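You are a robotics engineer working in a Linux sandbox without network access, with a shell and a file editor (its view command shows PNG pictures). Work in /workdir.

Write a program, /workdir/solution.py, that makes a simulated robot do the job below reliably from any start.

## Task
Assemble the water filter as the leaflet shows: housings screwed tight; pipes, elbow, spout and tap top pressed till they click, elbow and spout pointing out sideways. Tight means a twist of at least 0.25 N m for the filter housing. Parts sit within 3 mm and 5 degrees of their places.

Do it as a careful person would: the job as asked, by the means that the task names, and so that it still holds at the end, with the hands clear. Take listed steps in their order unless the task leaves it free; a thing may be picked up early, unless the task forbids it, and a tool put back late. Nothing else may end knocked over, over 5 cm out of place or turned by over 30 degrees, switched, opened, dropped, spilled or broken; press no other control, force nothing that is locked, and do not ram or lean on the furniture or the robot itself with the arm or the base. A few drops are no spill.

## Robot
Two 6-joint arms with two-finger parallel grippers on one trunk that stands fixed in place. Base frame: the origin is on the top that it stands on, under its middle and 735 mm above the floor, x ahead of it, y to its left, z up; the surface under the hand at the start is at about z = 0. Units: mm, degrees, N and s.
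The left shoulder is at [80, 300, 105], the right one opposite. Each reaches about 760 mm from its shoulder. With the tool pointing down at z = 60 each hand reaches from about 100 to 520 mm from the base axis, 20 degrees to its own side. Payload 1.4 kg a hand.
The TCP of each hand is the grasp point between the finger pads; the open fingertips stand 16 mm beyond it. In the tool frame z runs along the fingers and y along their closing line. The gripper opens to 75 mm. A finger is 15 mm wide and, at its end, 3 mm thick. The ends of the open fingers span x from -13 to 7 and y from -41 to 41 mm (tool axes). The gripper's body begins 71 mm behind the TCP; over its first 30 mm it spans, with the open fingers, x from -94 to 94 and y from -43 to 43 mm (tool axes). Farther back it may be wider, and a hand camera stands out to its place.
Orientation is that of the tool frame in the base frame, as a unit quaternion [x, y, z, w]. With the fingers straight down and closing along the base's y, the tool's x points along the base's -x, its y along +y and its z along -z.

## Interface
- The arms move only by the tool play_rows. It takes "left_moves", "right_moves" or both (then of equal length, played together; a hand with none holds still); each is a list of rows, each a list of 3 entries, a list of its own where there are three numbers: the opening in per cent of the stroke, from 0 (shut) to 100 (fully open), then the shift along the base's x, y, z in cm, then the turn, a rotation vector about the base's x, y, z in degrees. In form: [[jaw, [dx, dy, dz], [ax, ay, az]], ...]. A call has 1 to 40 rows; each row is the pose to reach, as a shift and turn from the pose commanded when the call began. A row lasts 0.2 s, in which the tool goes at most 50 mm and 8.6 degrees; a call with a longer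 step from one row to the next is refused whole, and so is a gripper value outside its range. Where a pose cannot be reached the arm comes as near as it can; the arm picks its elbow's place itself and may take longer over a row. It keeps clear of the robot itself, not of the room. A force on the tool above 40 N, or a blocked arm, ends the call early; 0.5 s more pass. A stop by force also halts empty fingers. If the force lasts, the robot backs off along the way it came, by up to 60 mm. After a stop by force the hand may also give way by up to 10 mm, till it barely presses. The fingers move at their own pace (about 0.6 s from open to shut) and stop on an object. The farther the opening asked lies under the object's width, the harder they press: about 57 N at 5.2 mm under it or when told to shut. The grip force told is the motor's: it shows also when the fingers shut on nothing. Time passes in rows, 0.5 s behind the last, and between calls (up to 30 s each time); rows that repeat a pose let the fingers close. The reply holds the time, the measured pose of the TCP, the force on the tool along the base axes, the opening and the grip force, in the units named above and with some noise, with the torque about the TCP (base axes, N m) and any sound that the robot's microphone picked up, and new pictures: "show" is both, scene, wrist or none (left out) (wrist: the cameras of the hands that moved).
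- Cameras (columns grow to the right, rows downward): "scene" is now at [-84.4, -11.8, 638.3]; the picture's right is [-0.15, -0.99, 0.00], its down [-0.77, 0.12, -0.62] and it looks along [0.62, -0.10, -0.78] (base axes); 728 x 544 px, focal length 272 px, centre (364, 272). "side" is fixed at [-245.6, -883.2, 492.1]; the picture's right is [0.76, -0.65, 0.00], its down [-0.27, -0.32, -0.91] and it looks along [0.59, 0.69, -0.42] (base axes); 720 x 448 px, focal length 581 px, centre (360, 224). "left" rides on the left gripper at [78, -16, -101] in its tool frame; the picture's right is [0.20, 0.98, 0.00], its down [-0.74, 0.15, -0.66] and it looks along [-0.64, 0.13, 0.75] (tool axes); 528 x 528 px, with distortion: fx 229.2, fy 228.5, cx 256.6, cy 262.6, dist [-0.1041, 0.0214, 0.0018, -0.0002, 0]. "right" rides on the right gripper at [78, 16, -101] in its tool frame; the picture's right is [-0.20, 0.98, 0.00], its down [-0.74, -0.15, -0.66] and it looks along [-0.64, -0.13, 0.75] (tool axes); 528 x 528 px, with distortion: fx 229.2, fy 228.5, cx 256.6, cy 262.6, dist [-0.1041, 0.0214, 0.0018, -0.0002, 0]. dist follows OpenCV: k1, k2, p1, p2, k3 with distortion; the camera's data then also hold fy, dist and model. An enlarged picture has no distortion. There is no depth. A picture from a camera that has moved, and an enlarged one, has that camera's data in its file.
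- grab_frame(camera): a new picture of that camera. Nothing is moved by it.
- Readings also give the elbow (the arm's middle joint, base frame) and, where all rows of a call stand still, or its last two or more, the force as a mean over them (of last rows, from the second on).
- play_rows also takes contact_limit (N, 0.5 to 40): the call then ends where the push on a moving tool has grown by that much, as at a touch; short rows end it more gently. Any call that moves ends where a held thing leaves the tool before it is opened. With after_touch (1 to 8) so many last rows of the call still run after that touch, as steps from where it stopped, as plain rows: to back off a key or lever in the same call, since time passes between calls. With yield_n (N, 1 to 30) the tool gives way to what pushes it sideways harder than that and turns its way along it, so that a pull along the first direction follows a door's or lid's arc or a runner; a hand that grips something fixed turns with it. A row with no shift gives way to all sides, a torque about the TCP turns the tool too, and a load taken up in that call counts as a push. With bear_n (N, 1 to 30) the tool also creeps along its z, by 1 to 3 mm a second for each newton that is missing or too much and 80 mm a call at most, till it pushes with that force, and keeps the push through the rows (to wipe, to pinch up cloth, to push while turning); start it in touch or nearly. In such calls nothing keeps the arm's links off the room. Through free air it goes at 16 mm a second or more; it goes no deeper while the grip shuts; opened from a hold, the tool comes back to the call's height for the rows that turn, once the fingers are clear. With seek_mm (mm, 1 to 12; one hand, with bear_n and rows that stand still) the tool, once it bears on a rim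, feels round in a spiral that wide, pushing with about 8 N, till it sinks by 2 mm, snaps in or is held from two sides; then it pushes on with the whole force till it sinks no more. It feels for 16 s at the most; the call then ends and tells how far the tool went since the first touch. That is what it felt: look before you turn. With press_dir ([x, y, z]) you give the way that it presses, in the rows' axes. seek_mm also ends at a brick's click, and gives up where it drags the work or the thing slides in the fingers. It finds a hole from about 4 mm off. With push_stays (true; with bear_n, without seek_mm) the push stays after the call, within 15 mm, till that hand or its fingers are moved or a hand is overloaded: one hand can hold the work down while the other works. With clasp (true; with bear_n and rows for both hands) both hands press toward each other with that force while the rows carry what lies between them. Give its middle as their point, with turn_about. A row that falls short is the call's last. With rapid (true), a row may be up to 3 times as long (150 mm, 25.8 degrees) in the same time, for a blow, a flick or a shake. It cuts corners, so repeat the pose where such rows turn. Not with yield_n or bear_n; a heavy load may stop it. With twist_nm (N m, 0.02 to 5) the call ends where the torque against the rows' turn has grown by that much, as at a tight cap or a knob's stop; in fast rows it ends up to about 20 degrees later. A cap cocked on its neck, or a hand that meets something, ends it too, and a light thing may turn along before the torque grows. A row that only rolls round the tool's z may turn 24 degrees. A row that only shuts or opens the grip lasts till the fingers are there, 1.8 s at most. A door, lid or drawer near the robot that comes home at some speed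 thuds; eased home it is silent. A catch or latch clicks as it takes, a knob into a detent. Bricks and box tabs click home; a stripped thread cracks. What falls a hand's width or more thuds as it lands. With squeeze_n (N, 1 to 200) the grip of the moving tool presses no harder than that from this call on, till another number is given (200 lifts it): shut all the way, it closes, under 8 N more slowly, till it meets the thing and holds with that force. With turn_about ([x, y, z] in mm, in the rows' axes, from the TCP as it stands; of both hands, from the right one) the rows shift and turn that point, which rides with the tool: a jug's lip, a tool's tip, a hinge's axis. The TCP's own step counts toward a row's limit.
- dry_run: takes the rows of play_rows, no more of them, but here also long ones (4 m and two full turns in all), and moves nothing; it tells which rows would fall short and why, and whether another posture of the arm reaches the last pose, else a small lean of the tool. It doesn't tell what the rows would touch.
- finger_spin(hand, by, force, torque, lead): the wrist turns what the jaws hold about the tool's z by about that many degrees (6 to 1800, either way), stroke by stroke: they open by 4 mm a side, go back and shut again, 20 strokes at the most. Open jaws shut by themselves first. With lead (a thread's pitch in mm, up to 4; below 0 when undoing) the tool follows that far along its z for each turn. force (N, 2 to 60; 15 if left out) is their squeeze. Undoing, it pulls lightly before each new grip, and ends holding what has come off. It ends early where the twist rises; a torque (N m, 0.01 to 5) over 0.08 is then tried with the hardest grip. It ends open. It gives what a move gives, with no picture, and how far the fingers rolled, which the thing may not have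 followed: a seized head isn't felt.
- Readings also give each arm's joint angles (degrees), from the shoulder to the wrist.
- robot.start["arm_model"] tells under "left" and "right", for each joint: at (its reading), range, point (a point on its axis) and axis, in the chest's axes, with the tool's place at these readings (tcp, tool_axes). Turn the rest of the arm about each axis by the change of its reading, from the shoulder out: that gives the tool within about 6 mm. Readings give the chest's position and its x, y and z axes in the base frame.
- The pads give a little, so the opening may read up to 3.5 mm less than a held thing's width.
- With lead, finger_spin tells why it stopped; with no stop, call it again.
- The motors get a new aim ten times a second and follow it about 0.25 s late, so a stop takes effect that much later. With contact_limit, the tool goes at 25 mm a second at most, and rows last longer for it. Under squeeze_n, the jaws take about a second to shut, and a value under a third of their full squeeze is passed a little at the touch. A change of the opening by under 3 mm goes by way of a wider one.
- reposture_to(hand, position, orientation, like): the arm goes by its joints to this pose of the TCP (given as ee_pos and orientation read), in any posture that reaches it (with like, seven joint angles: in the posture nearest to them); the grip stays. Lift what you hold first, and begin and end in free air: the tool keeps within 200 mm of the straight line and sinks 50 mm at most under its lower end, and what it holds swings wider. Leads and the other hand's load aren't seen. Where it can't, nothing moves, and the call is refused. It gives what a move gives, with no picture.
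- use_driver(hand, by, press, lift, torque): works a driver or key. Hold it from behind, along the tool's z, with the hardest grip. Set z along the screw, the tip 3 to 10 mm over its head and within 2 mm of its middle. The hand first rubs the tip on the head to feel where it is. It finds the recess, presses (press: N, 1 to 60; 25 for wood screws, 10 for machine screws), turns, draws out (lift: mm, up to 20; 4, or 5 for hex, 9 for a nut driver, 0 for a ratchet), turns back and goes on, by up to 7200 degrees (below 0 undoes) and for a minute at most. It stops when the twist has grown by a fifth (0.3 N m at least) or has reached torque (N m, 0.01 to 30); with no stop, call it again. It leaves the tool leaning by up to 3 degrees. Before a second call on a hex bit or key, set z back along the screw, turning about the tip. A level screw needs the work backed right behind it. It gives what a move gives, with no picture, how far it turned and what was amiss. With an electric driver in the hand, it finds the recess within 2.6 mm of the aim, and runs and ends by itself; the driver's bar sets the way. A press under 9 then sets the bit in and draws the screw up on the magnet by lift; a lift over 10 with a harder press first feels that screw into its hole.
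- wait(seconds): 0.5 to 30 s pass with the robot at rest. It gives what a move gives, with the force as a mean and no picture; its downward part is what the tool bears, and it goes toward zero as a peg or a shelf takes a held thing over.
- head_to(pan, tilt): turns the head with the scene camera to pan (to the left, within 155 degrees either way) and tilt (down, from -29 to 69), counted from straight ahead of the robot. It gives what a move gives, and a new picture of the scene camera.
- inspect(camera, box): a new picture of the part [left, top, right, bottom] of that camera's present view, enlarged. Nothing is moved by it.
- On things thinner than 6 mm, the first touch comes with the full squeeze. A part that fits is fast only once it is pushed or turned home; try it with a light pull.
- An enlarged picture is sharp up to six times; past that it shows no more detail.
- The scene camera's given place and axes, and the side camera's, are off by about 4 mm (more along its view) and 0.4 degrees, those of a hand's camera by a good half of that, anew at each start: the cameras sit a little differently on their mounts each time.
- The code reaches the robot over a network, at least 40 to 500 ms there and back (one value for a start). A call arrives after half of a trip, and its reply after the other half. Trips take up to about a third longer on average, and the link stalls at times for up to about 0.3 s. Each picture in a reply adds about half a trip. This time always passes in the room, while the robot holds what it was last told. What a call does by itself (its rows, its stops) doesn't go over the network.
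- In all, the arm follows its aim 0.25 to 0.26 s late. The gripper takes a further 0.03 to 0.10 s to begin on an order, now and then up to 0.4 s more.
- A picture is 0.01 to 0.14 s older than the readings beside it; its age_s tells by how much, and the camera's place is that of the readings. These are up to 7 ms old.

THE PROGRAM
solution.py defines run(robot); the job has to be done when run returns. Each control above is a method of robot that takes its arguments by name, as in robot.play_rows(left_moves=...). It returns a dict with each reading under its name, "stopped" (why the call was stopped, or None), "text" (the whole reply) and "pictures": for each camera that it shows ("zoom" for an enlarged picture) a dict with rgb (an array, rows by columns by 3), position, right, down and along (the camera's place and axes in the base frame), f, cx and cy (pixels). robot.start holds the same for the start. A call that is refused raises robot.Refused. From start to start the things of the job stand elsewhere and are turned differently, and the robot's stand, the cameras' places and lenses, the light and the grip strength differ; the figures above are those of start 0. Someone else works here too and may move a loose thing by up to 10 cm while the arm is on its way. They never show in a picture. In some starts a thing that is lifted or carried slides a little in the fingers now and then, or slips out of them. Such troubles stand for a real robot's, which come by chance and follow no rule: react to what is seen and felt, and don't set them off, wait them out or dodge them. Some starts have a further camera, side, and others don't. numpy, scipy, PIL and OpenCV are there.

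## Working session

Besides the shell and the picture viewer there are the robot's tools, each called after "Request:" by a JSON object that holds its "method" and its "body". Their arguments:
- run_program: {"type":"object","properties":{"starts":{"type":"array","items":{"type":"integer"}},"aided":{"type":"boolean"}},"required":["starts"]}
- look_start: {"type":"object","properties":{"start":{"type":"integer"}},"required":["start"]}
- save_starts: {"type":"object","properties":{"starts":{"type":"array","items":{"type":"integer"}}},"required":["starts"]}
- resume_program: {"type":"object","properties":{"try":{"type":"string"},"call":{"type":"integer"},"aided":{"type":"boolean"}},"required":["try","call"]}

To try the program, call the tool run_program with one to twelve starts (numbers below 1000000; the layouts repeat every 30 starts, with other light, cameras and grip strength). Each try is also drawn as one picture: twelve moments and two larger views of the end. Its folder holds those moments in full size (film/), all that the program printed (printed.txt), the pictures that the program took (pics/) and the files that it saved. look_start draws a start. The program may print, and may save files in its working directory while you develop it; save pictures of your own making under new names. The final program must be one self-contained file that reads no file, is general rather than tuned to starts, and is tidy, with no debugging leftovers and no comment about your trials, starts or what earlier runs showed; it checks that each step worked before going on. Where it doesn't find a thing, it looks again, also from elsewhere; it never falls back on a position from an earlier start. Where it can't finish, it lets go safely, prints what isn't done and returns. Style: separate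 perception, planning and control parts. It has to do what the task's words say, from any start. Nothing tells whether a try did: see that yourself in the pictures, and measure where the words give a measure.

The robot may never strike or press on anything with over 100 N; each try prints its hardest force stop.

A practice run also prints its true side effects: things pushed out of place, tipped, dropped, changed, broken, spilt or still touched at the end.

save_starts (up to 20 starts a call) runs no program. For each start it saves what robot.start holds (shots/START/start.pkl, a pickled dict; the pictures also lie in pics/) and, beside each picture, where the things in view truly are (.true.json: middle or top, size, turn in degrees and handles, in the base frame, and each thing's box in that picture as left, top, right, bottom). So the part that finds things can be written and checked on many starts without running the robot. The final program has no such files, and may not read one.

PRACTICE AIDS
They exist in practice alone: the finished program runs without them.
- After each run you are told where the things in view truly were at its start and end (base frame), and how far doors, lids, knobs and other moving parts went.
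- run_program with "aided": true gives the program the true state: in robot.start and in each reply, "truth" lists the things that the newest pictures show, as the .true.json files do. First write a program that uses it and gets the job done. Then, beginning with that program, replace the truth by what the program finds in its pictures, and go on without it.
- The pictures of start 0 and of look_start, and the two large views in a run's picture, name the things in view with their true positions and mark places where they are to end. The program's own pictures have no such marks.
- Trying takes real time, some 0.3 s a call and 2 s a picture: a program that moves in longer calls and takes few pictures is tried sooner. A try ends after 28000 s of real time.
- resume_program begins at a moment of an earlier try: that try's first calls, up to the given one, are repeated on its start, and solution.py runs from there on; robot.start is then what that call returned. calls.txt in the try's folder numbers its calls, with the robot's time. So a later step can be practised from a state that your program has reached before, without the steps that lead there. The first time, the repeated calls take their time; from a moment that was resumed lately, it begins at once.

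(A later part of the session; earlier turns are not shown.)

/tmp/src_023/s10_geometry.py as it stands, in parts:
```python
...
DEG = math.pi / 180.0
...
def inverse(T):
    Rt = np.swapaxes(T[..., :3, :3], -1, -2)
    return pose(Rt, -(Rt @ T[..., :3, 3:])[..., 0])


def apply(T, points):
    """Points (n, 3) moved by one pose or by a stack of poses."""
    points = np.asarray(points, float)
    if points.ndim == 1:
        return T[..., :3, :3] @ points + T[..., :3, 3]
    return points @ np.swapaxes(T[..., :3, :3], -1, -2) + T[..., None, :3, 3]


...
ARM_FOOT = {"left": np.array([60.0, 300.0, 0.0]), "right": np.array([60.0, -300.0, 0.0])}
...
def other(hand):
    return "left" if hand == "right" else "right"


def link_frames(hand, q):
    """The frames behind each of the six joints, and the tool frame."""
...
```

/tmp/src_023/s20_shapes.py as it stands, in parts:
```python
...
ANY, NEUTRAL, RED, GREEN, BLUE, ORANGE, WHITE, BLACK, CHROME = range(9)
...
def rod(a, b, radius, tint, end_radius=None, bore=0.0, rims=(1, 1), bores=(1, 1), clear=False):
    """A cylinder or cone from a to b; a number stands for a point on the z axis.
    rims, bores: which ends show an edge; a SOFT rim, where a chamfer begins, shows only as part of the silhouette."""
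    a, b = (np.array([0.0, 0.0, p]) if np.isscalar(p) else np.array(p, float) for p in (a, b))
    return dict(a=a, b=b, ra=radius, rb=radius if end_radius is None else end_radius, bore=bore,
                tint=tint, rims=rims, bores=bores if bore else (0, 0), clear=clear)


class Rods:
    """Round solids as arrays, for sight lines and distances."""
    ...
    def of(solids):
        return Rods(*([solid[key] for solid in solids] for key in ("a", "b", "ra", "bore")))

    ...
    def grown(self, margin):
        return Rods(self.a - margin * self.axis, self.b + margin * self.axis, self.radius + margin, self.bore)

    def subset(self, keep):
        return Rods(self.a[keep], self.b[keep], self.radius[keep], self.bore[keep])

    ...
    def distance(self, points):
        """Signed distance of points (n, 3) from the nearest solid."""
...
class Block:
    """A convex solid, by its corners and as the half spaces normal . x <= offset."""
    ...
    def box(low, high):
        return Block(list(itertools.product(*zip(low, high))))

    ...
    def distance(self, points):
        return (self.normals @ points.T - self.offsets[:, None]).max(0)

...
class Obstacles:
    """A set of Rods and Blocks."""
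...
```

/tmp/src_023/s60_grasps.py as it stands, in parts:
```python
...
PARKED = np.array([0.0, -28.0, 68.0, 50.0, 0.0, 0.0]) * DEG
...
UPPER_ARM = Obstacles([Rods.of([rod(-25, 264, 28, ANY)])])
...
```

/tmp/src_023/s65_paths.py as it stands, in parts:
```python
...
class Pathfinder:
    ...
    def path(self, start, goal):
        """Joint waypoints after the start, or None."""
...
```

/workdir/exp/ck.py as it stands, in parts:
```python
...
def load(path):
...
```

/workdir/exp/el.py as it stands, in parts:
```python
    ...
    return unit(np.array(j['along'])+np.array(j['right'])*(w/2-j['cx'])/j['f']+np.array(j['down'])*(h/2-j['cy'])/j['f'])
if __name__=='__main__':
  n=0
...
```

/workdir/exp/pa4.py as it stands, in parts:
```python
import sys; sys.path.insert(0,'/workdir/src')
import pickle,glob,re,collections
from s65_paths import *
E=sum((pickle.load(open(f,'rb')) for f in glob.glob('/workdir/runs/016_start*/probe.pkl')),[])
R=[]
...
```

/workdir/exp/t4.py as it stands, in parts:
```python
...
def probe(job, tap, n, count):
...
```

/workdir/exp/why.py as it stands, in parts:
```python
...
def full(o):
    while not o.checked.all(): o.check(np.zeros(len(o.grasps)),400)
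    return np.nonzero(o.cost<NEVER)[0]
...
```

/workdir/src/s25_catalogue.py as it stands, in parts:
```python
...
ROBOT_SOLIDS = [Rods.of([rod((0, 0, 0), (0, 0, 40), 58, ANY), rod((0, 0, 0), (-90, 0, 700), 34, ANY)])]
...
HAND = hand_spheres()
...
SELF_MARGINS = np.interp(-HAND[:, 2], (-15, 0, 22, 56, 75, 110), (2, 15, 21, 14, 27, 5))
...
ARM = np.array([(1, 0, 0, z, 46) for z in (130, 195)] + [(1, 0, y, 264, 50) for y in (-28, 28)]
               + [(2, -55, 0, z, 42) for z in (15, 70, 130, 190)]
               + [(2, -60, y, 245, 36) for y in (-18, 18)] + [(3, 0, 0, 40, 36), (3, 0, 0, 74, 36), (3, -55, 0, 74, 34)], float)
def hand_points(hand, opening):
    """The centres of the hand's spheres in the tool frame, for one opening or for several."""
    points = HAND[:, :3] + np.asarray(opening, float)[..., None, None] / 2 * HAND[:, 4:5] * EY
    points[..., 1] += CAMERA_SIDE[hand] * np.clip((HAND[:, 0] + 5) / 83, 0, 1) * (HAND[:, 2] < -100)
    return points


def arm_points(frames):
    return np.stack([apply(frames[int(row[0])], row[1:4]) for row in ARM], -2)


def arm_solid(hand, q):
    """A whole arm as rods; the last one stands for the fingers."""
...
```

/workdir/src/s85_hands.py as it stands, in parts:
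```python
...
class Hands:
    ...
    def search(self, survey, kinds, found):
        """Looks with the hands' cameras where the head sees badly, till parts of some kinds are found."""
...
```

Request:
{"method": "run_program", "body": {"starts": [0,6]}}

```text
start 0: the program ran to its end; ended at 51 s after 520 calls; force stops 0; side effects: none; picture: runs/024_start0/film.png
truly, at the start (base frame, mm): filter base middle [315.0, -148.0, 41.0], turned 166.0 degrees; red seal ring middle [270.0, -323.0, 23.0], turned -90.0 degrees; white sediment cartridge middle [452.0, 213.0, 62.0], turned 124.0 degrees; grey top guide middle [196.0, 301.0, 11.0], turned -64.0 degrees; red seal ring middle [270.0, -408.0, 23.0], turned -90.0 degrees; black carbon cartridge middle [175.0, 109.0, 50.0], turned -141.0 degrees; grey top guide middle [228.0, 382.0, 12.0], turned -88.0 degrees; red seal ring middle [270.0, -493.0, 23.0], turned -90.0 degrees; orange resin cartridge middle [164.0, 183.0, 18.0], turned -91.0 degrees; grey top guide middle [412.0, 109.0, 24.0], turned -165.0 degrees; chrome trim ring middle [311.0, -578.0, 6.0], turned -103.0 degrees; filter housing middle [310.0, 79.0, 72.0], turned -174.0 degrees; filter housing middle [176.0, 16.0, 60.0], turned 172.0 degrees; filter housing middle [412.0, 396.0, 60.0], turned 68.0 degrees; blue link pipe middle [175.0, -310.0, 18.0], turned -145.0 degrees; blue link pipe middle [175.0, -418.0, 18.0], turned 58.0 degrees
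truly, at the end (base frame, mm): filter base middle [315.0, -148.0, 41.0], turned 166.0 degrees; red seal ring middle [270.0, -323.0, 23.0], turned -90.0 degrees; white sediment cartridge middle [452.0, 213.0, 62.0], turned 124.0 degrees; grey top guide middle [196.0, 301.0, 11.0], turned -64.0 degrees; red seal ring middle [270.0, -408.0, 23.0], turned -90.0 degrees; black carbon cartridge middle [175.0, 109.0, 50.0], turned -141.0 degrees; grey top guide middle [228.0, 382.0, 12.0], turned -88.0 degrees; red seal ring middle [270.0, -493.0, 23.0], turned -90.0 degrees; orange resin cartridge middle [164.0, 183.0, 18.0], turned -91.0 degrees; grey top guide middle [412.0, 109.0, 24.0], turned -165.0 degrees; chrome trim ring middle [311.0, -578.0, 6.0], turned -103.0 degrees; filter housing middle [310.0, 79.0, 72.0], turned -174.0 degrees; filter housing middle [176.0, 16.0, 60.0], turned 172.0 degrees; filter housing middle [412.0, 396.0, 60.0], turned 68.0 degrees; blue link pipe middle [175.0, -310.0, 18.0], turned -145.0 degrees; blue link pipe middle [175.0, -418.0, 18.0], turned 58.0 degrees
516 right hand would fall short: row 23, 24, 25, 26, 27, 28, 29, 30, 31, 32, 33, 34, 35 (row 23: the arm would meet the robot's body; short by 5.0 mm and 0.0 degrees; no clear posture reaches the last pose from here; it does with the tool turned by [8.0, -29.0, 1.0] degrees about the base axes)

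start 6: the program ran to its end; ended at 94 s after 478 calls; force stops 0; side effects: none; picture: runs/024_start6/film.png
truly, at the start (base frame, mm): filter base middle [265.0, -55.0, 41.0], turned 166.0 degrees; red seal ring middle [220.0, -273.0, 23.0], turned -90.0 degrees; white sediment cartridge middle [136.0, 204.0, 50.0], turned -120.0 degrees; grey top guide middle [328.0, 293.0, 24.0], turned -139.0 degrees; red seal ring middle [220.0, -358.0, 23.0], turned -90.0 degrees; black carbon cartridge middle [479.0, 264.0, 62.0], turned 99.0 degrees; grey top guide middle [251.0, 138.0, 24.0], turned -158.0 degrees; red seal ring middle [220.0, -443.0, 23.0], turned -90.0 degrees; orange resin cartridge middle [352.0, 89.0, 62.0], turned 155.0 degrees; grey top guide middle [129.0, 362.0, 12.0], turned -78.0 degrees; chrome trim ring middle [395.0, -383.0, 18.0], turned -90.0 degrees; filter housing middle [378.0, 461.0, 28.0], turned 180.0 degrees; filter housing middle [208.0, 481.0, 28.0], turned 1.0 degrees; filter housing middle [356.0, 190.0, 72.0], turned -7.0 degrees; blue link pipe middle [305.0, -283.0, 30.0], turned -90.0 degrees; blue link pipe middle [323.0, -442.0, 30.0], turned -66.0 degrees
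truly, at the end (base frame, mm): filter base middle [265.0, -55.0, 41.0], turned 166.0 degrees; red seal ring middle [220.0, -273.0, 23.0], turned -90.0 degrees; white sediment cartridge middle [136.0, 204.0, 50.0], turned -120.0 degrees; grey top guide middle [328.0, 293.0, 24.0], turned -139.0 degrees; red seal ring middle [220.0, -358.0, 23.0], turned -90.0 degrees; black carbon cartridge middle [479.0, 264.0, 62.0], turned 99.0 degrees; grey top guide middle [251.0, 138.0, 24.0], turned -158.0 degrees; red seal ring middle [220.0, -443.0, 23.0], turned -90.0 degrees; orange resin cartridge middle [352.0, 89.0, 62.0], turned 155.0 degrees; grey top guide middle [129.0, 362.0, 12.0], turned -78.0 degrees; chrome trim ring middle [395.0, -383.0, 18.0], turned -90.0 degrees; filter housing middle [378.0, 461.0, 28.0], turned 180.0 degrees; filter housing middle [208.0, 481.0, 28.0], turned 1.0 degrees; filter housing middle [356.0, 190.0, 72.0], turned -7.0 degrees; blue link pipe middle [305.0, -283.0, 30.0], turned -90.0 degrees; blue link pipe middle [323.0, -442.0, 30.0], turned -66.0 degrees
474 every row is in reach
```

```bash
cd /workdir; ls runs/024_start*/probe.pkl; cat > exp/pa5.py <<'E'
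import sys; sys.path.insert(0,'/workdir/src')
import pickle,glob,re,collections
from s65_paths import *
E=sum((pickle.load(open(f,'rb')) for f in glob.glob('/workdir/runs/024_start*/probe.pkl')),[])
print(collections.Counter(re.sub(r'[-\d.]+,? ?','',(re.search(r'\(row \d+: ([^;]*);',t) or [0,t[:40]])[1]) for *_,t in E).most_common())
D=[]
for h,qs,opening,t in E:
    m=re.search(r'\(row (\d+): ([^;]*); short by ([\d.]+) mm',t)
    if m and 'meet' not in m.group(2): continue
    if not m and 'every row' not in t: continue
    D.append((h,qs,opening,int(m.group(1))-1 if m else None,m and m.group(2),m and float(m.group(3))))
def gaps(h,q,opening):
    f=link_frames(h,q); pts=apply(f[6],hand_points(h,opening)); r=HAND[:,3]+SELF_MARGINS; o=1 if h=='left' else 3
    S={'trunk':ROBOT_SOLIDS[0].subset([0]).grown(-4.),'pole':ROBOT_SOLIDS[0].subset([1]).grown(-4.),'plate':ROBOT_SOLIDS[o],'foot':ROBOT_SOLIDS[o+1].grown(-4.),'oplate':ROBOT_SOLIDS[4-o],'ofoot':ROBOT_SOLIDS[5-o].grown(-4.),'oarm':arm_solid(other(h),PARKED).grown(-4.)}
    P=np.r_[pts,arm_points(f)]; R=np.r_[r,ARM[:,4]+15]
    out={k:Obstacles([s]).gaps(P,R,far=99) for k,s in S.items()}
    out['upper']=UPPER_ARM.gaps(apply(inverse(f[1]),pts),r,far=99)
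    return out
if __name__=='__main__':
    by=collections.defaultdict(list)
    for h,qs,opening,k,why,short in D:
        q=qs[-1] if k is None else qs[max(k-1,0)]
        g=gaps(h,q,opening); name=min(g,key=lambda n:g[n].min()); i=g[name].argmin()
        by[name,k is not None].append((g[name].min(),short,i))
    for key in sorted(by):
        v=np.array([e[0] for e in by[key]]); print(key,len(v),np.percentile(v,[0,10,25,50,75,90,97,100]).round(0), 'short',np.median([e[1] or 0 for e in by[key]]))
E
python3 exp/pa5.py
```

```text
runs/024_start0/probe.pkl
runs/024_start6/probe.pkl
[("the arm would meet the robot's body", 661), ('every row is in reach', 252), ('the arm would meet the other arm', 40), ('joint at its end (is at the shoulder)', 36), ("the arm can't take that pose from this posture", 1)]
('foot', False) 2 [-6. -6. -6. -5. -5. -5. -5. -5.] short 0.0
('foot', True) 5 [-9. -7. -4.  7. 10. 15. 17. 18.] short 4.0
('oarm', False) 56 [-21. -14. -11.  -8.  -5.  -4.  -3.  -3.] short 0.0
('oarm', True) 56 [-16. -11.  -9.  -3.   4.  11.  24.  35.] short 5.0
('oplate', False) 1 [-5. -5. -5. -5. -5. -5. -5. -5.] short 0.0
('oplate', True) 6 [-3. -3. -1.  4. 12. 17. 19. 19.] short 4.0
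('plate', False) 16 [-16. -10.  -8.  -6.  -5.  -4.  -4.  -3.] short 0.0
('plate', True) 66 [-15.  -1.   7.  14.  26.  46.  53.  58.] short 5.0
('pole', False) 138 [-22. -19. -15. -10.  -6.  -4.  -3.  -3.] short 0.0
('pole', True) 68 [-19. -11.  -4.   2.  15.  37.  55.  59.] short 5.0
('trunk', False) 10 [-16. -11. -10.  -7.  -4.  -4.  -3.  -3.] short 0.0
('trunk', True) 28 [-12.  -6.  -4.   1.   5.   7.  25.  99.] short 4.5
('upper', False) 29 [-13.  -9.  -7.  -6.  -4.  -4.  -3.  -3.] short 0.0
('upper', True) 472 [-11.  -3.   1.   6.  12.  19.  41.  95.] short 4.0
```

```bash
cd /workdir; cat > exp/pa6.py <<'E'
from pa5 import *
import matplotlib
E
cat > exp/pa6.py <<'E'
from pa5 import *
from PIL import Image, ImageDraw
np.set_printoptions(precision=0,suppress=True,linewidth=200)
# occupancy of link-1 frame by hand spheres in OK postures; nearest spheres in refused ones
ok=[];bad=[]
for h,qs,opening,k,why,short in D:
    n=len(qs) if k is None else max(int(k-short/2.6),0) if k>13 else k
    for q in qs[max(n-1,0):n]:
        f=link_frames(h,q); ok.append(apply(inverse(f[1]),apply(f[6],hand_points(h,opening))))
    if k is not None:
        g=gaps(h,qs[k],opening); name=min(g,key=lambda n:g[n].min())
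        f=link_frames(h,qs[k]); own=apply(inverse(f[1]),apply(f[6],hand_points(h,opening)))
        if name=='upper': i=g[name].argmin(); bad.append((own[i],HAND[i],g[name].min(),k,qs[k]/DEG))
        if g[name].min()>24: print(h,k,why[-10:],short,name,round(g[name].min()),'up',round(g['upper'].min()),qs[k]/DEG)
ok=np.array(ok); d=np.hypot(ok[...,0],ok[...,1])-HAND[:,3]
groups={'tip':HAND[:,2]>-5,'fin':(HAND[:,2]<=-5)&(HAND[:,2]>-30),'fin2':(HAND[:,2]<=-30)&(HAND[:,4]!=0),'body':(HAND[:,2]==-75),'motor':(HAND[:,2]<-76)&(HAND[:,0]<-30),'cam':(HAND[:,2]<-76)&(HAND[:,0]>-30)}
for n,m in groups.items():
    row=[]
    for z in range(-80,260,20):
        v=np.where((ok[...,2]>=z)&(ok[...,2]<z+20)&m,d,999).min(1); row.append(np.sort(v)[2])
    print(f'{n:6}',np.array(row))
print('z     ',np.arange(-80,260,20))
for n,m in groups.items():
    B=[(b[0][2],np.hypot(*b[0][:2])-b[1][3],b[2]) for b in bad if b[3]>13 and any((HAND[m]==b[1]).all(1))]
    if B: B=np.array(B); print(n,len(B),'z',np.percentile(B[:,0],[10,50,90]),'d',np.percentile(B[:,1],[10,50,90]),'gap',np.percentile(B[:,2],[10,50,90]))
E
cd exp; python3 pa6.py | tail -75
```

```text
[("the arm would meet the robot's body", 661), ('every row is in reach', 252), ('the arm would meet the other arm', 40), ('joint at its end (is at the shoulder)', 36), ("the arm can't take that pose from this posture", 1)]
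left 16 bot's body 4.0 upper 31 up 31 [ 59. -11. 133.  69. -11.  30.]
left 18 bot's body 5.0 upper 25 up 25 [-72. -28. 137.  71.  -8. -90.]
left 16 bot's body 4.0 upper 27 up 27 [-43. -28. 140.  70.   5. -80.]
left 13 bot's body 23.0 plate 30 up 75 [ 90.  14. 127.  79.  33. -59.]
left 15 bot's body 5.0 plate 26 up 32 [ 24.  -3. 135.  78. -36. -84.]
left 13 bot's body 12.0 plate 35 up 36 [ 85. -25. 137.  71.  11.  95.]
left 17 bot's body 4.0 upper 28 up 28 [-86. -31. 138.  68.   8.  60.]
right 12 bot's body 20.0 pole 36 up 99 [  83.    9.   92.   63.    4. -113.]
right 14 bot's body 5.0 plate 24 up 35 [ 64.   7. 128.  79. -25.  21.]
left 13 bot's body 5.0 plate 25 up 39 [ 64. -18. 138.  64.  -7.  55.]
left 13 bot's body 10.0 plate 24 up 30 [ 99. -12. 135.  68.   0. -22.]
left 18 bot's body 3.0 upper 25 up 25 [ 70. -20. 136.  74.  17. 102.]
left 18 bot's body 6.0 plate 26 up 32 [-66. -20. 138.  65.  -4. -67.]
left 13 bot's body 10.0 plate 25 up 40 [-45. -33. 155.  34. -18. -36.]
right 11 bot's body 24.0 plate 74 up 84 [-102.   -9.  125.   73.  -22.   82.]
left 19 bot's body 5.0 upper 26 up 26 [-91. -35. 140.  65.   9.  71.]
right 13 bot's body 36.0 pole 28 up 72 [  83.  -13.  134.   61.   -1. -102.]
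left 13 bot's body 21.0 upper 32 up 32 [-79. -21. 137.  67.   2. -35.]
left 20 bot's body 4.0 upper 26 up 26 [-35. -17. 143.  64.  33. -23.]
right 13 bot's body 4.0 upper 32 up 32 [ 69. -28. 141.  65.  -4.  80.]
right 13 bot's body 32.0 plate 32 up 57 [-129.  -13.  136.   64.  -19.   57.]
left 14 bot's body 4.0 plate 25 up 26 [ 83.   4. 127.  75.  16.  -5.]
left 11 bot's body 30.0 pole 57 up 76 [-123.  -34.  126.   77.  -16.   83.]
right 13 bot's body 22.0 plate 24 up 46 [-101.    8.  127.   78.  -12.   31.]
right 13 bot's body 9.0 plate 39 up 44 [ 70.  -6. 132.  74. -18.  36.]
right 13 bot's body 5.0 upper 33 up 33 [  62.  -26.  138.   73.  -30. -107.]
right 11 bot's body 28.0 upper 66 up 66 [-88. -19. 123.  84.   8.  91.]
right 12 bot's body 29.0 upper 49 up 49 [ 86. -21. 124.  83.   0. -98.]
left 13 bot's body 12.0 upper 27 up 27 [ 92. -25. 141.  65.   3. -68.]
left 13 bot's body 19.0 upper 27 up 27 [ 91.   9. 130.  84. -27. -43.]
left 15 bot's body 4.0 upper 29 up 29 [ 87. -15. 144.  66.  31. -53.]
left 12 bot's body 36.0 pole 30 up 57 [-119.  -26.  131.   70.    7.   63.]
left 13 bot's body 22.0 upper 26 up 26 [-43.  -4. 132.  84. -18.  97.]
left 12 bot's body 38.0 pole 34 up 62 [-111.  -32.  136.   63.   11.   86.]
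left 13 bot's body 11.0 pole 32 up 99 [-84.  15. 111.  63. -28.  86.]
left 13 bot's body 10.0 plate 36 up 41 [ 83. -20. 135.  73.   6.  94.]
left 13 bot's body 9.0 plate 29 up 34 [107. -16. 136.  68.  -9. -63.]
right 16 bot's body 3.0 upper 26 up 26 [ 95.  -5. 145.  76.  53. -46.]
right 16 bot's body 5.0 upper 24 up 24 [-83.  -8. 134.  69.  19. -24.]
left 11 bot's body 26.0 plate 70 up 73 [ 95. -15. 130.  68.  24. -91.]
right 13 bot's body 10.0 oplate 26 up 99 [82. 32. 91. 35. 46. 93.]
left 10 bot's body 19.0 pole 30 up 99 [-81.   8. 101.  58.   1. 113.]
right 13 bot's body 7.0 plate 31 up 49 [-115.   13.  126.   80.  -30.  -76.]
right 13 bot's body 28.0 pole 24 up 39 [121. -17. 124.  83.   5. -59.]
right 13 bot's body 12.0 pole 27 up 32 [104. -28. 139.  64.   5. -51.]
right 12 bot's body 32.0 pole 37 up 49 [ 97. -27. 129.  76.  -0. -91.]
right 13 bot's body 12.0 plate 27 up 30 [-88.  13. 123.  81.  14. -22.]
right 18 bot's body 4.0 upper 28 up 28 [107. -36. 139.  66.  -4. -64.]
right 12 bot's body 34.0 pole 53 up 56 [  99.  -37.  132.   70.   -3. -101.]
left 16 bot's body 5.0 plate 35 up 37 [ 63.  -8. 136.  72. -23.  47.]
left 13 bot's body 6.0 plate 25 up 33 [ 67.  11. 125.  81.   1. -34.]
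right 13 bot's body 26.0 plate 31 up 32 [-42.   4. 137.  70. -26.  99.]
left 12 bot's body 23.0 pole 31 up 99 [-87.  31.  78.  55. -20. 112.]
left 13 bot's body 6.0 oplate 31 up 99 [-81.  30.  94.  34. -40. -95.]
tip    [ 24.  26.  40.  61. 124. 175. 197. 232. 236. 244. 278. 301. 343. 329. 315. 328. 332.]
fin    [ 24.  26.  40.  45.  67. 133. 168. 204. 235. 230. 241. 261. 291. 326. 323. 296. 313.]
fin2   [ 17.  33.  42.  49.  56.  69. 111. 165. 172. 203. 224. 217. 233. 258. 295. 276. 286.]
body   [ 20.  33.  47.  57.  61.  68.  96. 131. 173. 208. 206. 216. 224. 238. 256. 287. 287.]
motor  [ 69.  53.  60.  70.  81.  96. 110. 133. 152. 169. 186. 208. 224. 226. 226. 227. 231.]
cam    [ 50.  31.  37.  43.  40.  42.  35.  30.  31.  35. 113. 122. 153. 163. 213. 232. 209.]
z      [-80 -60 -40 -20   0  20  40  60  80 100 120 140 160 180 200 220 240]
tip 7 z [-30. -29. -16.] d [41. 44. 51.] gap [-2.  1.  7.]
fin 85 z [-45. -29. -20.] d [42. 53. 65.] gap [-4.  6. 17.]
fin2 34 z [-42. -34.  -9.] d [39. 49. 56.] gap [-0.  7. 13.]
body 131 z [-51. -26.  -3.] d [41. 60. 72.] gap [-5.  6. 17.]
cam 196 z [-16.  40.  85.] d [30. 39. 45.] gap [-6.  2.  8.]
```

```bash
cd /workdir; sed -n '/^class Block/,/^class Obstacles/p' src/s20_shapes.py; sed -n '/^class Obstacles/,/^class Shape/p' src/s20_shapes.py | head -40; sed -n '/^class Rods/,/def hide/p' src/s20_shapes.py; cat > exp/pa7.py <<'E'
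from pa5 import *
np.set_printoptions(precision=0,suppress=True,linewidth=200)
S=[]
for h,qs,opening,k,why,short in D:
    n=len(qs) if k is None else max(int(k-short/2.6+1),0) if k>13 else k
    if n>0: S.append((h,qs[n-1],opening,1))
    if k is not None: S.append((h,qs[k],opening,0))
for h,q,jaw,kind,pos,score,text in sum((pickle.load(open(f,'rb')) for f in glob.glob('/workdir/runs/016_start*/probe.pkl')),[]):
    if 'every row' in text or 'meet' in text: S.append((h,np.array(q,float),jaw*.75,int('every row' in text)))
Y=np.array([s[3] for s in S],bool); F=[link_frames(s[0],s[1]) for s in S]
P=np.array([np.r_[apply(f[6],hand_points(s[0],s[2])),arm_points(f)[-5:]] for s,f in zip(S,F)]); R=np.r_[HAND[:,3],ARM[-5:,4]]
L0=np.array([apply(inverse(f[0]),p) for f,p in zip(F,P)]); L1=np.array([apply(inverse(f[1]),p) for f,p in zip(F,P)])
foot=P-np.where(P[:,:1,1:2]>0,ARM_FOOT['left'],ARM_FOOT['right'])
OA=np.array([Obstacles([arm_solid(other(s[0]),PARKED)]).gaps(p,0.,far=200) for s,p in zip(S,P)])
def dist(s,p): return s.distance(p.reshape(-1,3)).reshape(p.shape[:2])
TR=dist(ROBOT_SOLIDS[0].subset([0]),P); PO=dist(ROBOT_SOLIDS[0].subset([1]),P)
par=dict(m0=2,m1=15,m2=21,m3=14,m4=27,m5=5,mc=5,ma=15,tr=-4,po=-4,oa=-4,fr=42,fh=70,L=105,x1=42,h0=8,a=30,b=40,h=60,ur=28,u0=-25,lr=28,l1=40,zr=20,zx=10,z1=130)
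import functools
@functools.lru_cache(8)
def d_hull(L,x1,h0,a,b,h): return dist(Block([(x,y,z) for x in(-38,x1) for y in(-L,L) for z in(-5,h0)]+[(x,y,h) for x in(-a,a) for y in(-b,b)]),foot)
@functools.lru_cache(16)
def d_rod(which,a,b,r,x=0): return dist(Rods.of([rod((x,0,a),(x,0,b),r,ANY)]),{'f':foot,'0':L0,'1':L1}[which])
def parts(p):
    m=np.r_[np.where(HAND[:,0]+0*HAND[:,2]>-30*(HAND[:,2]<-100)+999*(HAND[:,2]>=-100),p['mc'],np.interp(-HAND[:,2],(-15,0,22,56,75,110),[p['m%d'%i] for i in range(6)])),np.full(5,p['ma'])]+R
    up=np.r_[np.zeros(len(HAND)),np.full(5,99)]
    return {k:(d-m).min(1) for k,d in dict(tr=TR-p['tr'],po=PO-p['po'],oa=OA-p['oa'],foot=d_rod('f',0,p['fh'],p['fr']),hull=d_hull(*[p[k] for k in('L','x1','h0','a','b','h')]),
        up=d_rod('1',p['u0'],264,p['ur'])+up,low=d_rod('1',p['u0'],p['l1'],p['lr'])+up,zero=d_rod('0',50,p['z1'],p['zr'],p['zx'])+up).items()}
def gap(p): return np.min(list(parts(p).values()),0)
def cost(p):
    g=gap(p); return (np.where(Y,1,1.5)*np.minimum(np.logaddexp(0,np.where(Y,-g,g)/2.5),5)).sum()
def report(p):
    g=gap(p); print(round(cost(p)),p); print(' '.join(f"{lo}:{Y[m].sum()}/{m.sum()}" for lo in range(-12,20,2) for m in [(g>=lo)&(g<lo+2)]),'bad>20:',(~Y&(g>20)).sum())
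if __name__=='__main__':
    report(dict(par,h=9,zr=1))
    p=dict(par)
    for step in (8,6,4,3,2,2,1):
        for k in p:
            best=cost(p)
            for d in (step,-step):
                while True:
                    q=dict(p); q[k]+=d
                    if k in('a','b','zr','h0') and q[k]<1: break
                    c=cost(q)
                    if c<best-0.3: p,best=q,c
                    else: break
        report(p)
    pp=parts(p); names=list(pp); A=np.array(list(pp.values())); w=A.argmin(0); g=A.min(0)
    for i,n in enumerate(names): print(n,(w==i).sum(),'bad',np.percentile(g[(w==i)&~Y],[50,90,97]) if ((w==i)&~Y).any() else '','ok',np.percentile(g[(w==i)&Y],[3,10,50]) if ((w==i)&Y).any() else '')
E
cd exp; time python3 pa7.py | tail -14
```

```text
class Block:
    """A convex solid, by its corners and as the half spaces normal . x <= offset."""

    def __init__(self, corners, planes=None):
        self.corners = np.asarray(corners, float)
        if planes is None:
            faces = np.unique(ConvexHull(self.corners).equations.round(5), axis=0)
            planes = faces[:, :3], -faces[:, 3]
        self.normals, self.offsets = planes

    @staticmethod
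    def box(low, high):
        return Block(list(itertools.product(*zip(low, high))))

    def moved(self, T):
        normals = self.normals @ T[:3, :3].T
        return Block(apply(T, self.corners), (normals, self.offsets + normals @ T[:3, 3]))

    def hide(self, points, eye):
        speed, room = (points - eye) @ self.normals.T, self.offsets - self.normals @ eye
        t = room / np.where(np.abs(speed) < 1e-9, 1e-9, speed)
        return np.where(speed < -1e-9, t, 0.0).max(1).clip(0.0) < np.where(speed < -1e-9, 1.0, t).min(1).clip(None, 1.0)

    def distance(self, points):
        return (self.normals @ points.T - self.offsets[:, None]).max(0)

    def hulls(self):
        return [self.corners]

    def bounds(self):
        return self.corners.min(0), self.corners.max(0)


class Obstacles:
class Obstacles:
    """A set of Rods and Blocks."""

    def __init__(self, solids):
        self.solids = list(solids)
        self.low, self.high = np.reshape([solid.bounds() for solid in self.solids], (-1, 2, 3)).transpose(1, 0, 2)

    def gaps(self, points, radii=0.0, far=25.0):
        """The gap between each sphere (..., 3) and the nearest solid, up to far."""
        flat = points.reshape(-1, 3)
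        gaps = np.full(len(flat), float(far))
        if not len(flat):
            return gaps.reshape(points.shape[:-1])
        radii = np.broadcast_to(radii, points.shape[:-1]).ravel()
        low, high = ((flat.T + sign * (radii + far)).astype(np.float32) for sign in (-1, 1))
        for k in np.nonzero((self.low < high.max(1)).all(1) & (self.high > low.min(1)).all(1))[0]:
            a, b = self.low[k].astype(np.float32), self.high[k].astype(np.float32)
            near = np.nonzero((low[2] < b[2]) & (low[1] < b[1]) & (high[1] > a[1])
                              & (low[0] < b[0]) & (high[0] > a[0]))[0]
            if len(near):
                gaps[near] = np.minimum(gaps[near], self.solids[k].distance(flat[near]) - radii[near])
        return gaps.reshape(points.shape[:-1])


def thinned(points, spacing):
    """A subset that leaves none of the points farther away than spacing."""
    chosen, gaps = [], norm(points - points.mean(0)) + 1e3
    while gaps.max() > spacing:
        chosen.append(gaps.argmax())
        gaps = np.minimum(gaps, norm(points - points[chosen[-1]]))
    return points[chosen]


class Shape:
class Rods:
    """Round solids as arrays, for sight lines and distances."""

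    def __init__(self, a, b, radius, bore):
        self.a, self.b = np.reshape(a, (-1, 3)), np.reshape(b, (-1, 3))
        self.radius, self.bore = np.asarray(radius, float), np.asarray(bore, float)
        self.length, self.axis = norm(self.b - self.a), unit(self.b - self.a)

    @staticmethod
    def of(solids):
        return Rods(*([solid[key] for solid in solids] for key in ("a", "b", "ra", "bore")))

    def moved(self, T):
        return Rods(apply(T, self.a), apply(T, self.b), self.radius, self.bore)

    def grown(self, margin):
        return Rods(self.a - margin * self.axis, self.b + margin * self.axis, self.radius + margin, self.bore)

    def subset(self, keep):
        return Rods(self.a[keep], self.b[keep], self.radius[keep], self.bore[keep])

    def hide(self, points, eye):
2150 {'m0': 12, 'm1': 10, 'm2': 19, 'm3': 15, 'm4': 21, 'm5': -3, 'mc': 6, 'ma': 8, 'tr': -2, 'po': -22, 'oa': -10, 'fr': 34, 'fh': 70, 'L': 163, 'x1': 30, 'h0': 6, 'a': 38, 'b': 58, 'h': 60, 'ur': 28, 'u0': -20, 'lr': 39, 'l1': 30, 'zr': 20, 'zx': 10, 'z1': 130}
-12:23/84 -10:36/136 -8:41/134 -6:83/185 -4:86/186 -2:104/223 0:131/224 2:131/191 4:124/157 6:107/133 8:85/105 10:61/68 12:69/77 14:57/60 16:50/55 18:50/53 bad>20: 23
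2129 {'m0': 12, 'm1': 12, 'm2': 19, 'm3': 15, 'm4': 23, 'm5': -3, 'mc': 6, 'ma': 8, 'tr': -2, 'po': -24, 'oa': -10, 'fr': 34, 'fh': 70, 'L': 163, 'x1': 30, 'h0': 6, 'a': 36, 'b': 58, 'h': 60, 'ur': 28, 'u0': -16, 'lr': 39, 'l1': 30, 'zr': 20, 'zx': 10, 'z1': 130}
-12:21/89 -10:38/134 -8:38/126 -6:79/189 -4:86/177 -2:106/226 0:116/216 2:144/215 4:119/150 6:115/141 8:80/102 10:70/75 12:58/64 14:53/57 16:53/56 18:56/61 bad>20: 23
2119 {'m0': 12, 'm1': 12, 'm2': 20, 'm3': 15, 'm4': 24, 'm5': -3, 'mc': 6, 'ma': 8, 'tr': -3, 'po': -24, 'oa': -10, 'fr': 34, 'fh': 70, 'L': 162, 'x1': 30, 'h0': 6, 'a': 35, 'b': 58, 'h': 60, 'ur': 28, 'u0': -15, 'lr': 39, 'l1': 30, 'zr': 20, 'zx': 10, 'z1': 130}
-12:21/98 -10:38/126 -8:48/138 -6:69/173 -4:86/188 -2:100/213 0:122/222 2:149/219 4:125/161 6:109/134 8:85/103 10:65/67 12:56/63 14:55/60 16:52/57 18:57/60 bad>20: 23
tr 146 bad [-1. 11. 21.] ok [-11.  -7.   2.]
po 144 bad [18. 50. 56.] ok [ 2.  4. 14.]
oa 476 bad [-14.   0.   4.] ok [-9. -5.  4.]
foot 25 bad [-2.  9. 11.] ok [ 2.  4. 16.]
hull 854 bad [-7.  5. 14.] ok [-18.  -8.   5.]
up 146 bad [-2.  2.  4.] ok [-4. -2.  6.]
low 915 bad [-2.  5.  9.] ok [-9. -5.  5.]
zero 0 bad  ok 
real	0m5.983s
user	0m9.996s
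sys	0m0.221s
```

```bash
cd /workdir/exp; cat > pa8.py <<'E'
import pa7
from pa7 import *
tcp=np.array([f[6][:3,3] for f in F]); Wt=np.where(tcp[:,0]>108,1.0,0.15); print((Wt==1).sum())
def cost(p):
    g=gap(p); return (Wt*np.where(Y,1,1.5)*np.minimum(np.logaddexp(0,np.where(Y,-g,g)/2.5),5)).sum()
def report(p):
    g=gap(p); k=Wt==1; print(round(cost(p)),p); print(' '.join(f"{lo}:{Y[m].sum()}/{m.sum()}" for lo in range(-12,20,2) for m in [(g>=lo)&(g<lo+2)&k]),'bad>20:',(~Y&(g>20)&k).sum())
def fit(p,keys):
    for step in (8,6,4,3,2,2,1):
        for k in keys:
            best=cost(p)
            for d in (step,-step):
                while True:
                    q=dict(p); q[k]+=d
                    if k in('a','b','zr','h0') and q[k]<1: break
                    c=cost(q)
                    if c<best-0.3: p,best=q,c
                    else: break
    report(p); return p
report(dict(par,h=9,zr=1))
p=fit(dict(par,h=9,zr=1,lr=39,l1=30),[k for k in par if k not in('a','b','h','zr','zx','z1')])
p2=fit(dict(par,zr=1,lr=39,l1=30),[k for k in par if k not in('zr','zx','z1')])
for p in (p,p2):
  pp=parts(p); names=list(pp); A=np.array(list(pp.values())); w=A.argmin(0); g=A.min(0)
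  for i,n in enumerate(names):
    m=(w==i)&(Wt==1); print(n,m.sum(),'bad',np.percentile(g[m&~Y],[50,90,97]) if (m&~Y).any() else '','ok',np.percentile(g[m&Y],[3,10,50]) if (m&Y).any() else '')
for i in np.nonzero(~Y&(g>7)&(Wt==1))[0][:30]: print(S[i][0],names[w[i]],round(g[i]),S[i][1]/DEG,tcp[i],round(S[i][2]))
E
python3 pa8.py | tail -56
```

```text
[("the arm would meet the robot's body", 661), ('every row is in reach', 252), ('the arm would meet the other arm', 40), ('joint at its end (is at the shoulder)', 36), ("the arm can't take that pose from this posture", 1)]
2113
2582 {'m0': 2, 'm1': 15, 'm2': 21, 'm3': 14, 'm4': 27, 'm5': 5, 'mc': 5, 'ma': 15, 'tr': -4, 'po': -4, 'oa': -4, 'fr': 42, 'fh': 70, 'L': 105, 'x1': 42, 'h0': 8, 'a': 30, 'b': 40, 'h': 9, 'ur': 28, 'u0': -25, 'lr': 28, 'l1': 40, 'zr': 1, 'zx': 10, 'z1': 130}
-12:21/60 -10:26/66 -8:37/92 -6:49/98 -4:58/108 -2:61/123 0:59/104 2:68/117 4:84/138 6:75/105 8:75/118 10:82/122 12:63/82 14:66/75 16:53/60 18:33/34 bad>20: 35
1426 {'m0': 12, 'm1': 12, 'm2': 20, 'm3': 12, 'm4': 23, 'm5': -3, 'mc': 5, 'ma': 3, 'tr': -3, 'po': -19, 'oa': -8, 'fr': 34, 'fh': 70, 'L': 98, 'x1': 35, 'h0': 45, 'a': 30, 'b': 40, 'h': 9, 'ur': 29, 'u0': -17, 'lr': 39, 'l1': 34, 'zr': 1, 'zx': 10, 'z1': 130}
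-12:12/82 -10:18/75 -8:34/109 -6:48/119 -4:72/159 -2:89/189 0:85/161 2:121/173 4:118/139 6:83/99 8:71/78 10:52/54 12:45/47 14:41/44 16:35/36 18:40/41 bad>20: 12
1521 {'m0': 10, 'm1': 9, 'm2': 17, 'm3': 12, 'm4': 21, 'm5': -3, 'mc': 4, 'ma': 5, 'tr': -1, 'po': -18, 'oa': -7, 'fr': 34, 'fh': 70, 'L': 185, 'x1': 34, 'h0': 2, 'a': 38, 'b': 59, 'h': 60, 'ur': 31, 'u0': -17, 'lr': 41, 'l1': 27, 'zr': 1, 'zx': 10, 'z1': 130}
-12:12/75 -10:31/107 -8:29/100 -6:62/138 -4:65/137 -2:56/143 0:97/176 2:123/172 4:93/121 6:95/111 8:67/76 10:53/57 12:44/45 14:35/39 16:43/44 18:44/45 bad>20: 11
tr 41 bad [ 2. 16. 29.] ok [-10.  -7.   4.]
po 56 bad [14. 50. 54.] ok [ 2.  6. 12.]
oa 477 bad [-15.  -1.   3.] ok [-8. -5.  4.]
foot 1 bad [-5. -5. -5.] ok 
hull 617 bad [-7.  1.  6.] ok [-8. -4.  7.]
up 110 bad [-2.  1.  5.] ok [-4. -2. 10.]
low 811 bad [-2.  4.  9.] ok [-9. -5.  5.]
zero 0 bad  ok 
tr 39 bad [ 1. 16. 29.] ok [-10.  -9.   2.]
po 55 bad [14. 51. 55.] ok [ 2.  4. 12.]
oa 474 bad [-14.  -0.   4.] ok [-9. -5.  4.]
foot 0 bad  ok 
hull 652 bad [-8.  3.  7.] ok [-12.  -6.   7.]
up 150 bad [-1.  3.  6.] ok [-5. -2. 14.]
low 743 bad [-2.  4.  9.] ok [-9. -5.  5.]
zero 0 bad  ok 
right hull 8 [ 86.  24. 103.  -1.   5. -35.] [141. 223.  75.] 27
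right low 9 [ -2. -30. 139.  77.  -8. -96.] [ 178. -322.   65.] 30
left hull 15 [ 76. -16. 141.  68.  22. -91.] [195. 406.  64.] 53
left up 9 [ 12. -36. 151.  57. -56.  17.] [120. 461. 109.] 68
left hull 22 [ 90.  14. 127.  79.  33. -59.] [183. 445.  77.] 25
right po 14 [ 84.   0. 122.  53.   1. -36.] [117. -57.  49.] 45
left low 10 [-24. -22. 136.  82.  -7.  83.] [176. 318.  80.] 20
right po 56 [  83.    9.   92.   63.    4. -113.] [156.  86. 152.] 20
left tr 7 [-94.  29.  94.  65. -20.  24.] [112. -21.  38.] 23
right tr 15 [ 86.  11. 114.  50.   9. -38.] [135. -15.  35.] 30
right hull 61 [-102.   -9.  125.   73.  -22.   82.] [ 123. -502.  103.] 64
right hull 10 [  83.  -13.  134.   61.   -1. -102.] [ 123. -107.   45.] 55
left low 8 [ 80. -23. 133.  78.   5. -35.] [114. 388.  89.] 17
left hull 11 [-35.  17. 134.  76.  -0.  45.] [139. 284.  31.] 24
right po 14 [ 88.   3. 125.   0.  26.  39.] [124. 127.  94.] 47
right low 40 [ 86. -21. 124.  83.   0. -98.] [ 116. -144.  117.] 72
left po 11 [-86.  17. 104.  55.  -0.  79.] [127. -41.  43.] 15
right low 10 [ -9.  -3. 138.  76. -23. -88.] [ 156. -288.   30.] 36
right low 8 [-56. -30. 139.  76.   7. 111.] [ 150. -397.   65.] 19
left low 19 [-43.  -4. 132.  84. -18.  97.] [212. 286.  77.] 32
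left low 9 [ 12. -30. 139.  71.   3.  63.] [169. 354.  68.] 25
left tr 38 [-84.  15. 111.  63. -28.  86.] [208.  27.  69.] 28
left hull 61 [ 95. -15. 130.  68.  24. -91.] [151. 495. 101.] 35
right low 8 [-51. -27. 135.  76.   1.  46.] [ 147. -363.   82.] 22
left po 50 [-81.   8. 101.  58.   1. 113.] [153. -68. 108.] 29
right po 24 [ 85.  26.  94.  69.   6. -69.] [145.  18.  42.] 17
left tr 17 [-90.  23.  97.  62. -16.  66.] [143. -39.  54.] 67
left tr 9 [-79.   3. 125.  42.   8.  39.] [119.  31.  24.] 37
right low 13 [-48. -20. 131.  83.   3.  68.] [ 154. -355.   91.] 25
left low 10 [ 15. -34. 140.  75.   0.  99.] [176. 375.  76.] 18
```

```bash
cd /workdir/exp; cat > pa9.py <<'E'
import pa7
from pa7 import *
tcp=np.array([f[6][:3,3] for f in F]); Wt=np.where(tcp[:,0]>108,1.0,0.3)
@functools.lru_cache(8)
def d_box(which,x0,x1,L,h): return dist(Block.box((x0,-L,-5),(x1,L,h)),{'f':foot,'w':P}[which])
def parts(p):
    m=np.r_[np.where((HAND[:,2]<-100)&(HAND[:,0]>-30),p['mc'],np.interp(-HAND[:,2],(-15,0,22,56,75,110),[p['m%d'%i] for i in range(6)])),np.full(5,p['ma'])]+R
    up=np.r_[np.zeros(len(HAND)),np.full(5,99)]
    return {k:(d-m).min(1) for k,d in dict(tr=TR-p['tr'],po=PO-p['po'],oa=OA-p['oa'],foot=d_rod('f',0,p['fh'],p['fr']),box=d_box('f',p['x0'],p['x1'],p['L'],p['h0']),beam=d_box('w',p['b0'],p['b1'],p['bL'],p['bh']),
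        up=d_rod('1',p['u0'],264,p['ur'])+up,low=d_rod('1',p['u0'],p['l1'],p['lr'],p['lx'])+up).items()}
def gap(p): return np.min(list(parts(p).values()),0)
def cost(p):
    g=gap(p); return (Wt*np.where(Y,1,1.5)*np.minimum(np.logaddexp(0,np.where(Y,-g,g)/2.5),5)).sum()
def report(p):
    g=gap(p); k=Wt==1; print(round(cost(p)),p); print(' '.join(f"{lo}:{Y[m].sum()}/{m.sum()}" for lo in range(-12,20,2) for m in [(g>=lo)&(g<lo+2)&k]),'bad>20:',(~Y&(g>20)&k).sum(),(~Y&(g>20)).sum())
def fit(p,keys):
    for step in (16,8,6,4,3,2,2,1):
        for k in keys:
            best=cost(p)
            for d in (step,-step):
                while True:
                    q=dict(p); q[k]+=d
                    if k in('bh','h0','bL') and q[k]<1: break
                    c=cost(q)
                    if c<best-0.3: p,best=q,c
                    else: break
    report(p); return p
p0={'m0': 12, 'm1': 12, 'm2': 20, 'm3': 12, 'm4': 23, 'm5': -3, 'mc': 5, 'ma': 3, 'tr': -3, 'po': -19, 'oa': -8, 'fr': 34, 'fh': 70, 'L': 98, 'x0':-38,'x1': 35, 'h0': 45,'ur': 29, 'u0': -17, 'lr': 39, 'l1': 34,'lx':0,'b0':-40,'b1':60,'bL':300,'bh':30}
for st in (p0,dict(p0,b1=40,bL=90,bh=120)):
  p=fit(st,list(p0))
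  pp=parts(p); names=list(pp); A=np.array(list(pp.values())); w=A.argmin(0); g=A.min(0)
  for i,n in enumerate(names):
    m=(w==i); print(n,m.sum(),'bad',np.percentile(g[m&~Y],[50,90,97]) if (m&~Y).any() else '','ok',np.percentile(g[m&Y],[3,10,50]) if (m&Y).any() else '')
E
python3 pa9.py | tail -22; cd ..; python3 -c "
from PIL import Image
im=Image.open('start0/pics/000_side.png'); im.crop((60,120,460,400)).resize((1200,840),Image.LANCZOS).save('v/m.png')"
```

```text
[("the arm would meet the robot's body", 661), ('every row is in reach', 252), ('the arm would meet the other arm', 40), ('joint at its end (is at the shoulder)', 36), ("the arm can't take that pose from this posture", 1)]
1519 {'m0': 12, 'm1': 12, 'm2': 20, 'm3': 12, 'm4': 24, 'm5': -3, 'mc': 5, 'ma': 3, 'tr': -3, 'po': -21, 'oa': -8, 'fr': 34, 'fh': 70, 'L': 98, 'x0': -38, 'x1': 35, 'h0': 44, 'ur': 29, 'u0': -16, 'lr': 39, 'l1': 34, 'lx': 1, 'b0': -40, 'b1': -52, 'bL': 300, 'bh': 14}
-12:17/87 -10:17/70 -8:40/118 -6:59/129 -4:63/164 -2:88/179 0:104/180 2:130/173 4:111/132 6:64/78 8:63/66 10:49/52 12:47/47 14:49/52 16:27/30 18:45/45 bad>20: 12 20
tr 147 bad [ 0. 10. 16.] ok [-11.  -6.   3.]
po 151 bad [16. 45. 53.] ok [-0.  2. 13.]
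oa 488 bad [-15.  -1.   3.] ok [-8. -5.  4.]
foot 1 bad [-5. -5. -5.] ok 
box 825 bad [-6.  3. 13.] ok [-10.  -5.   5.]
beam 2 bad  ok [10. 10. 12.]
up 130 bad [-2.  1.  4.] ok [-4. -2.  5.]
low 962 bad [-2.  3.  8.] ok [-10.  -6.   4.]
1487 {'m0': 12, 'm1': 13, 'm2': 20, 'm3': 12, 'm4': 23, 'm5': -19, 'mc': 5, 'ma': -29, 'tr': -7, 'po': -35, 'oa': -8, 'fr': 34, 'fh': 70, 'L': 98, 'x0': -38, 'x1': 35, 'h0': 45, 'ur': 29, 'u0': -17, 'lr': 39, 'l1': 34, 'lx': 1, 'b0': -40, 'b1': 14, 'bL': 10, 'bh': 104}
-12:16/87 -10:21/75 -8:35/120 -6:57/130 -4:75/171 -2:88/183 0:96/161 2:134/184 4:107/133 6:70/81 8:56/61 10:45/48 12:46/46 14:40/41 16:35/35 18:40/41 bad>20: 11 18
tr 82 bad [-0.  5. 12.] ok [-9. -4.  3.]
po 33 bad  ok [14. 15. 24.]
oa 483 bad [-15.  -1.   3.] ok [-7. -5.  4.]
foot 0 bad  ok 
box 848 bad [-6.  3. 12.] ok [-10.  -5.   5.]
beam 185 bad [ 0. 14. 48.] ok [-7. -5.  7.]
up 128 bad [-2.  1.  4.] ok [-4. -2.  5.]
low 947 bad [-2.  3.  8.] ok [-10.  -6.   4.]
```

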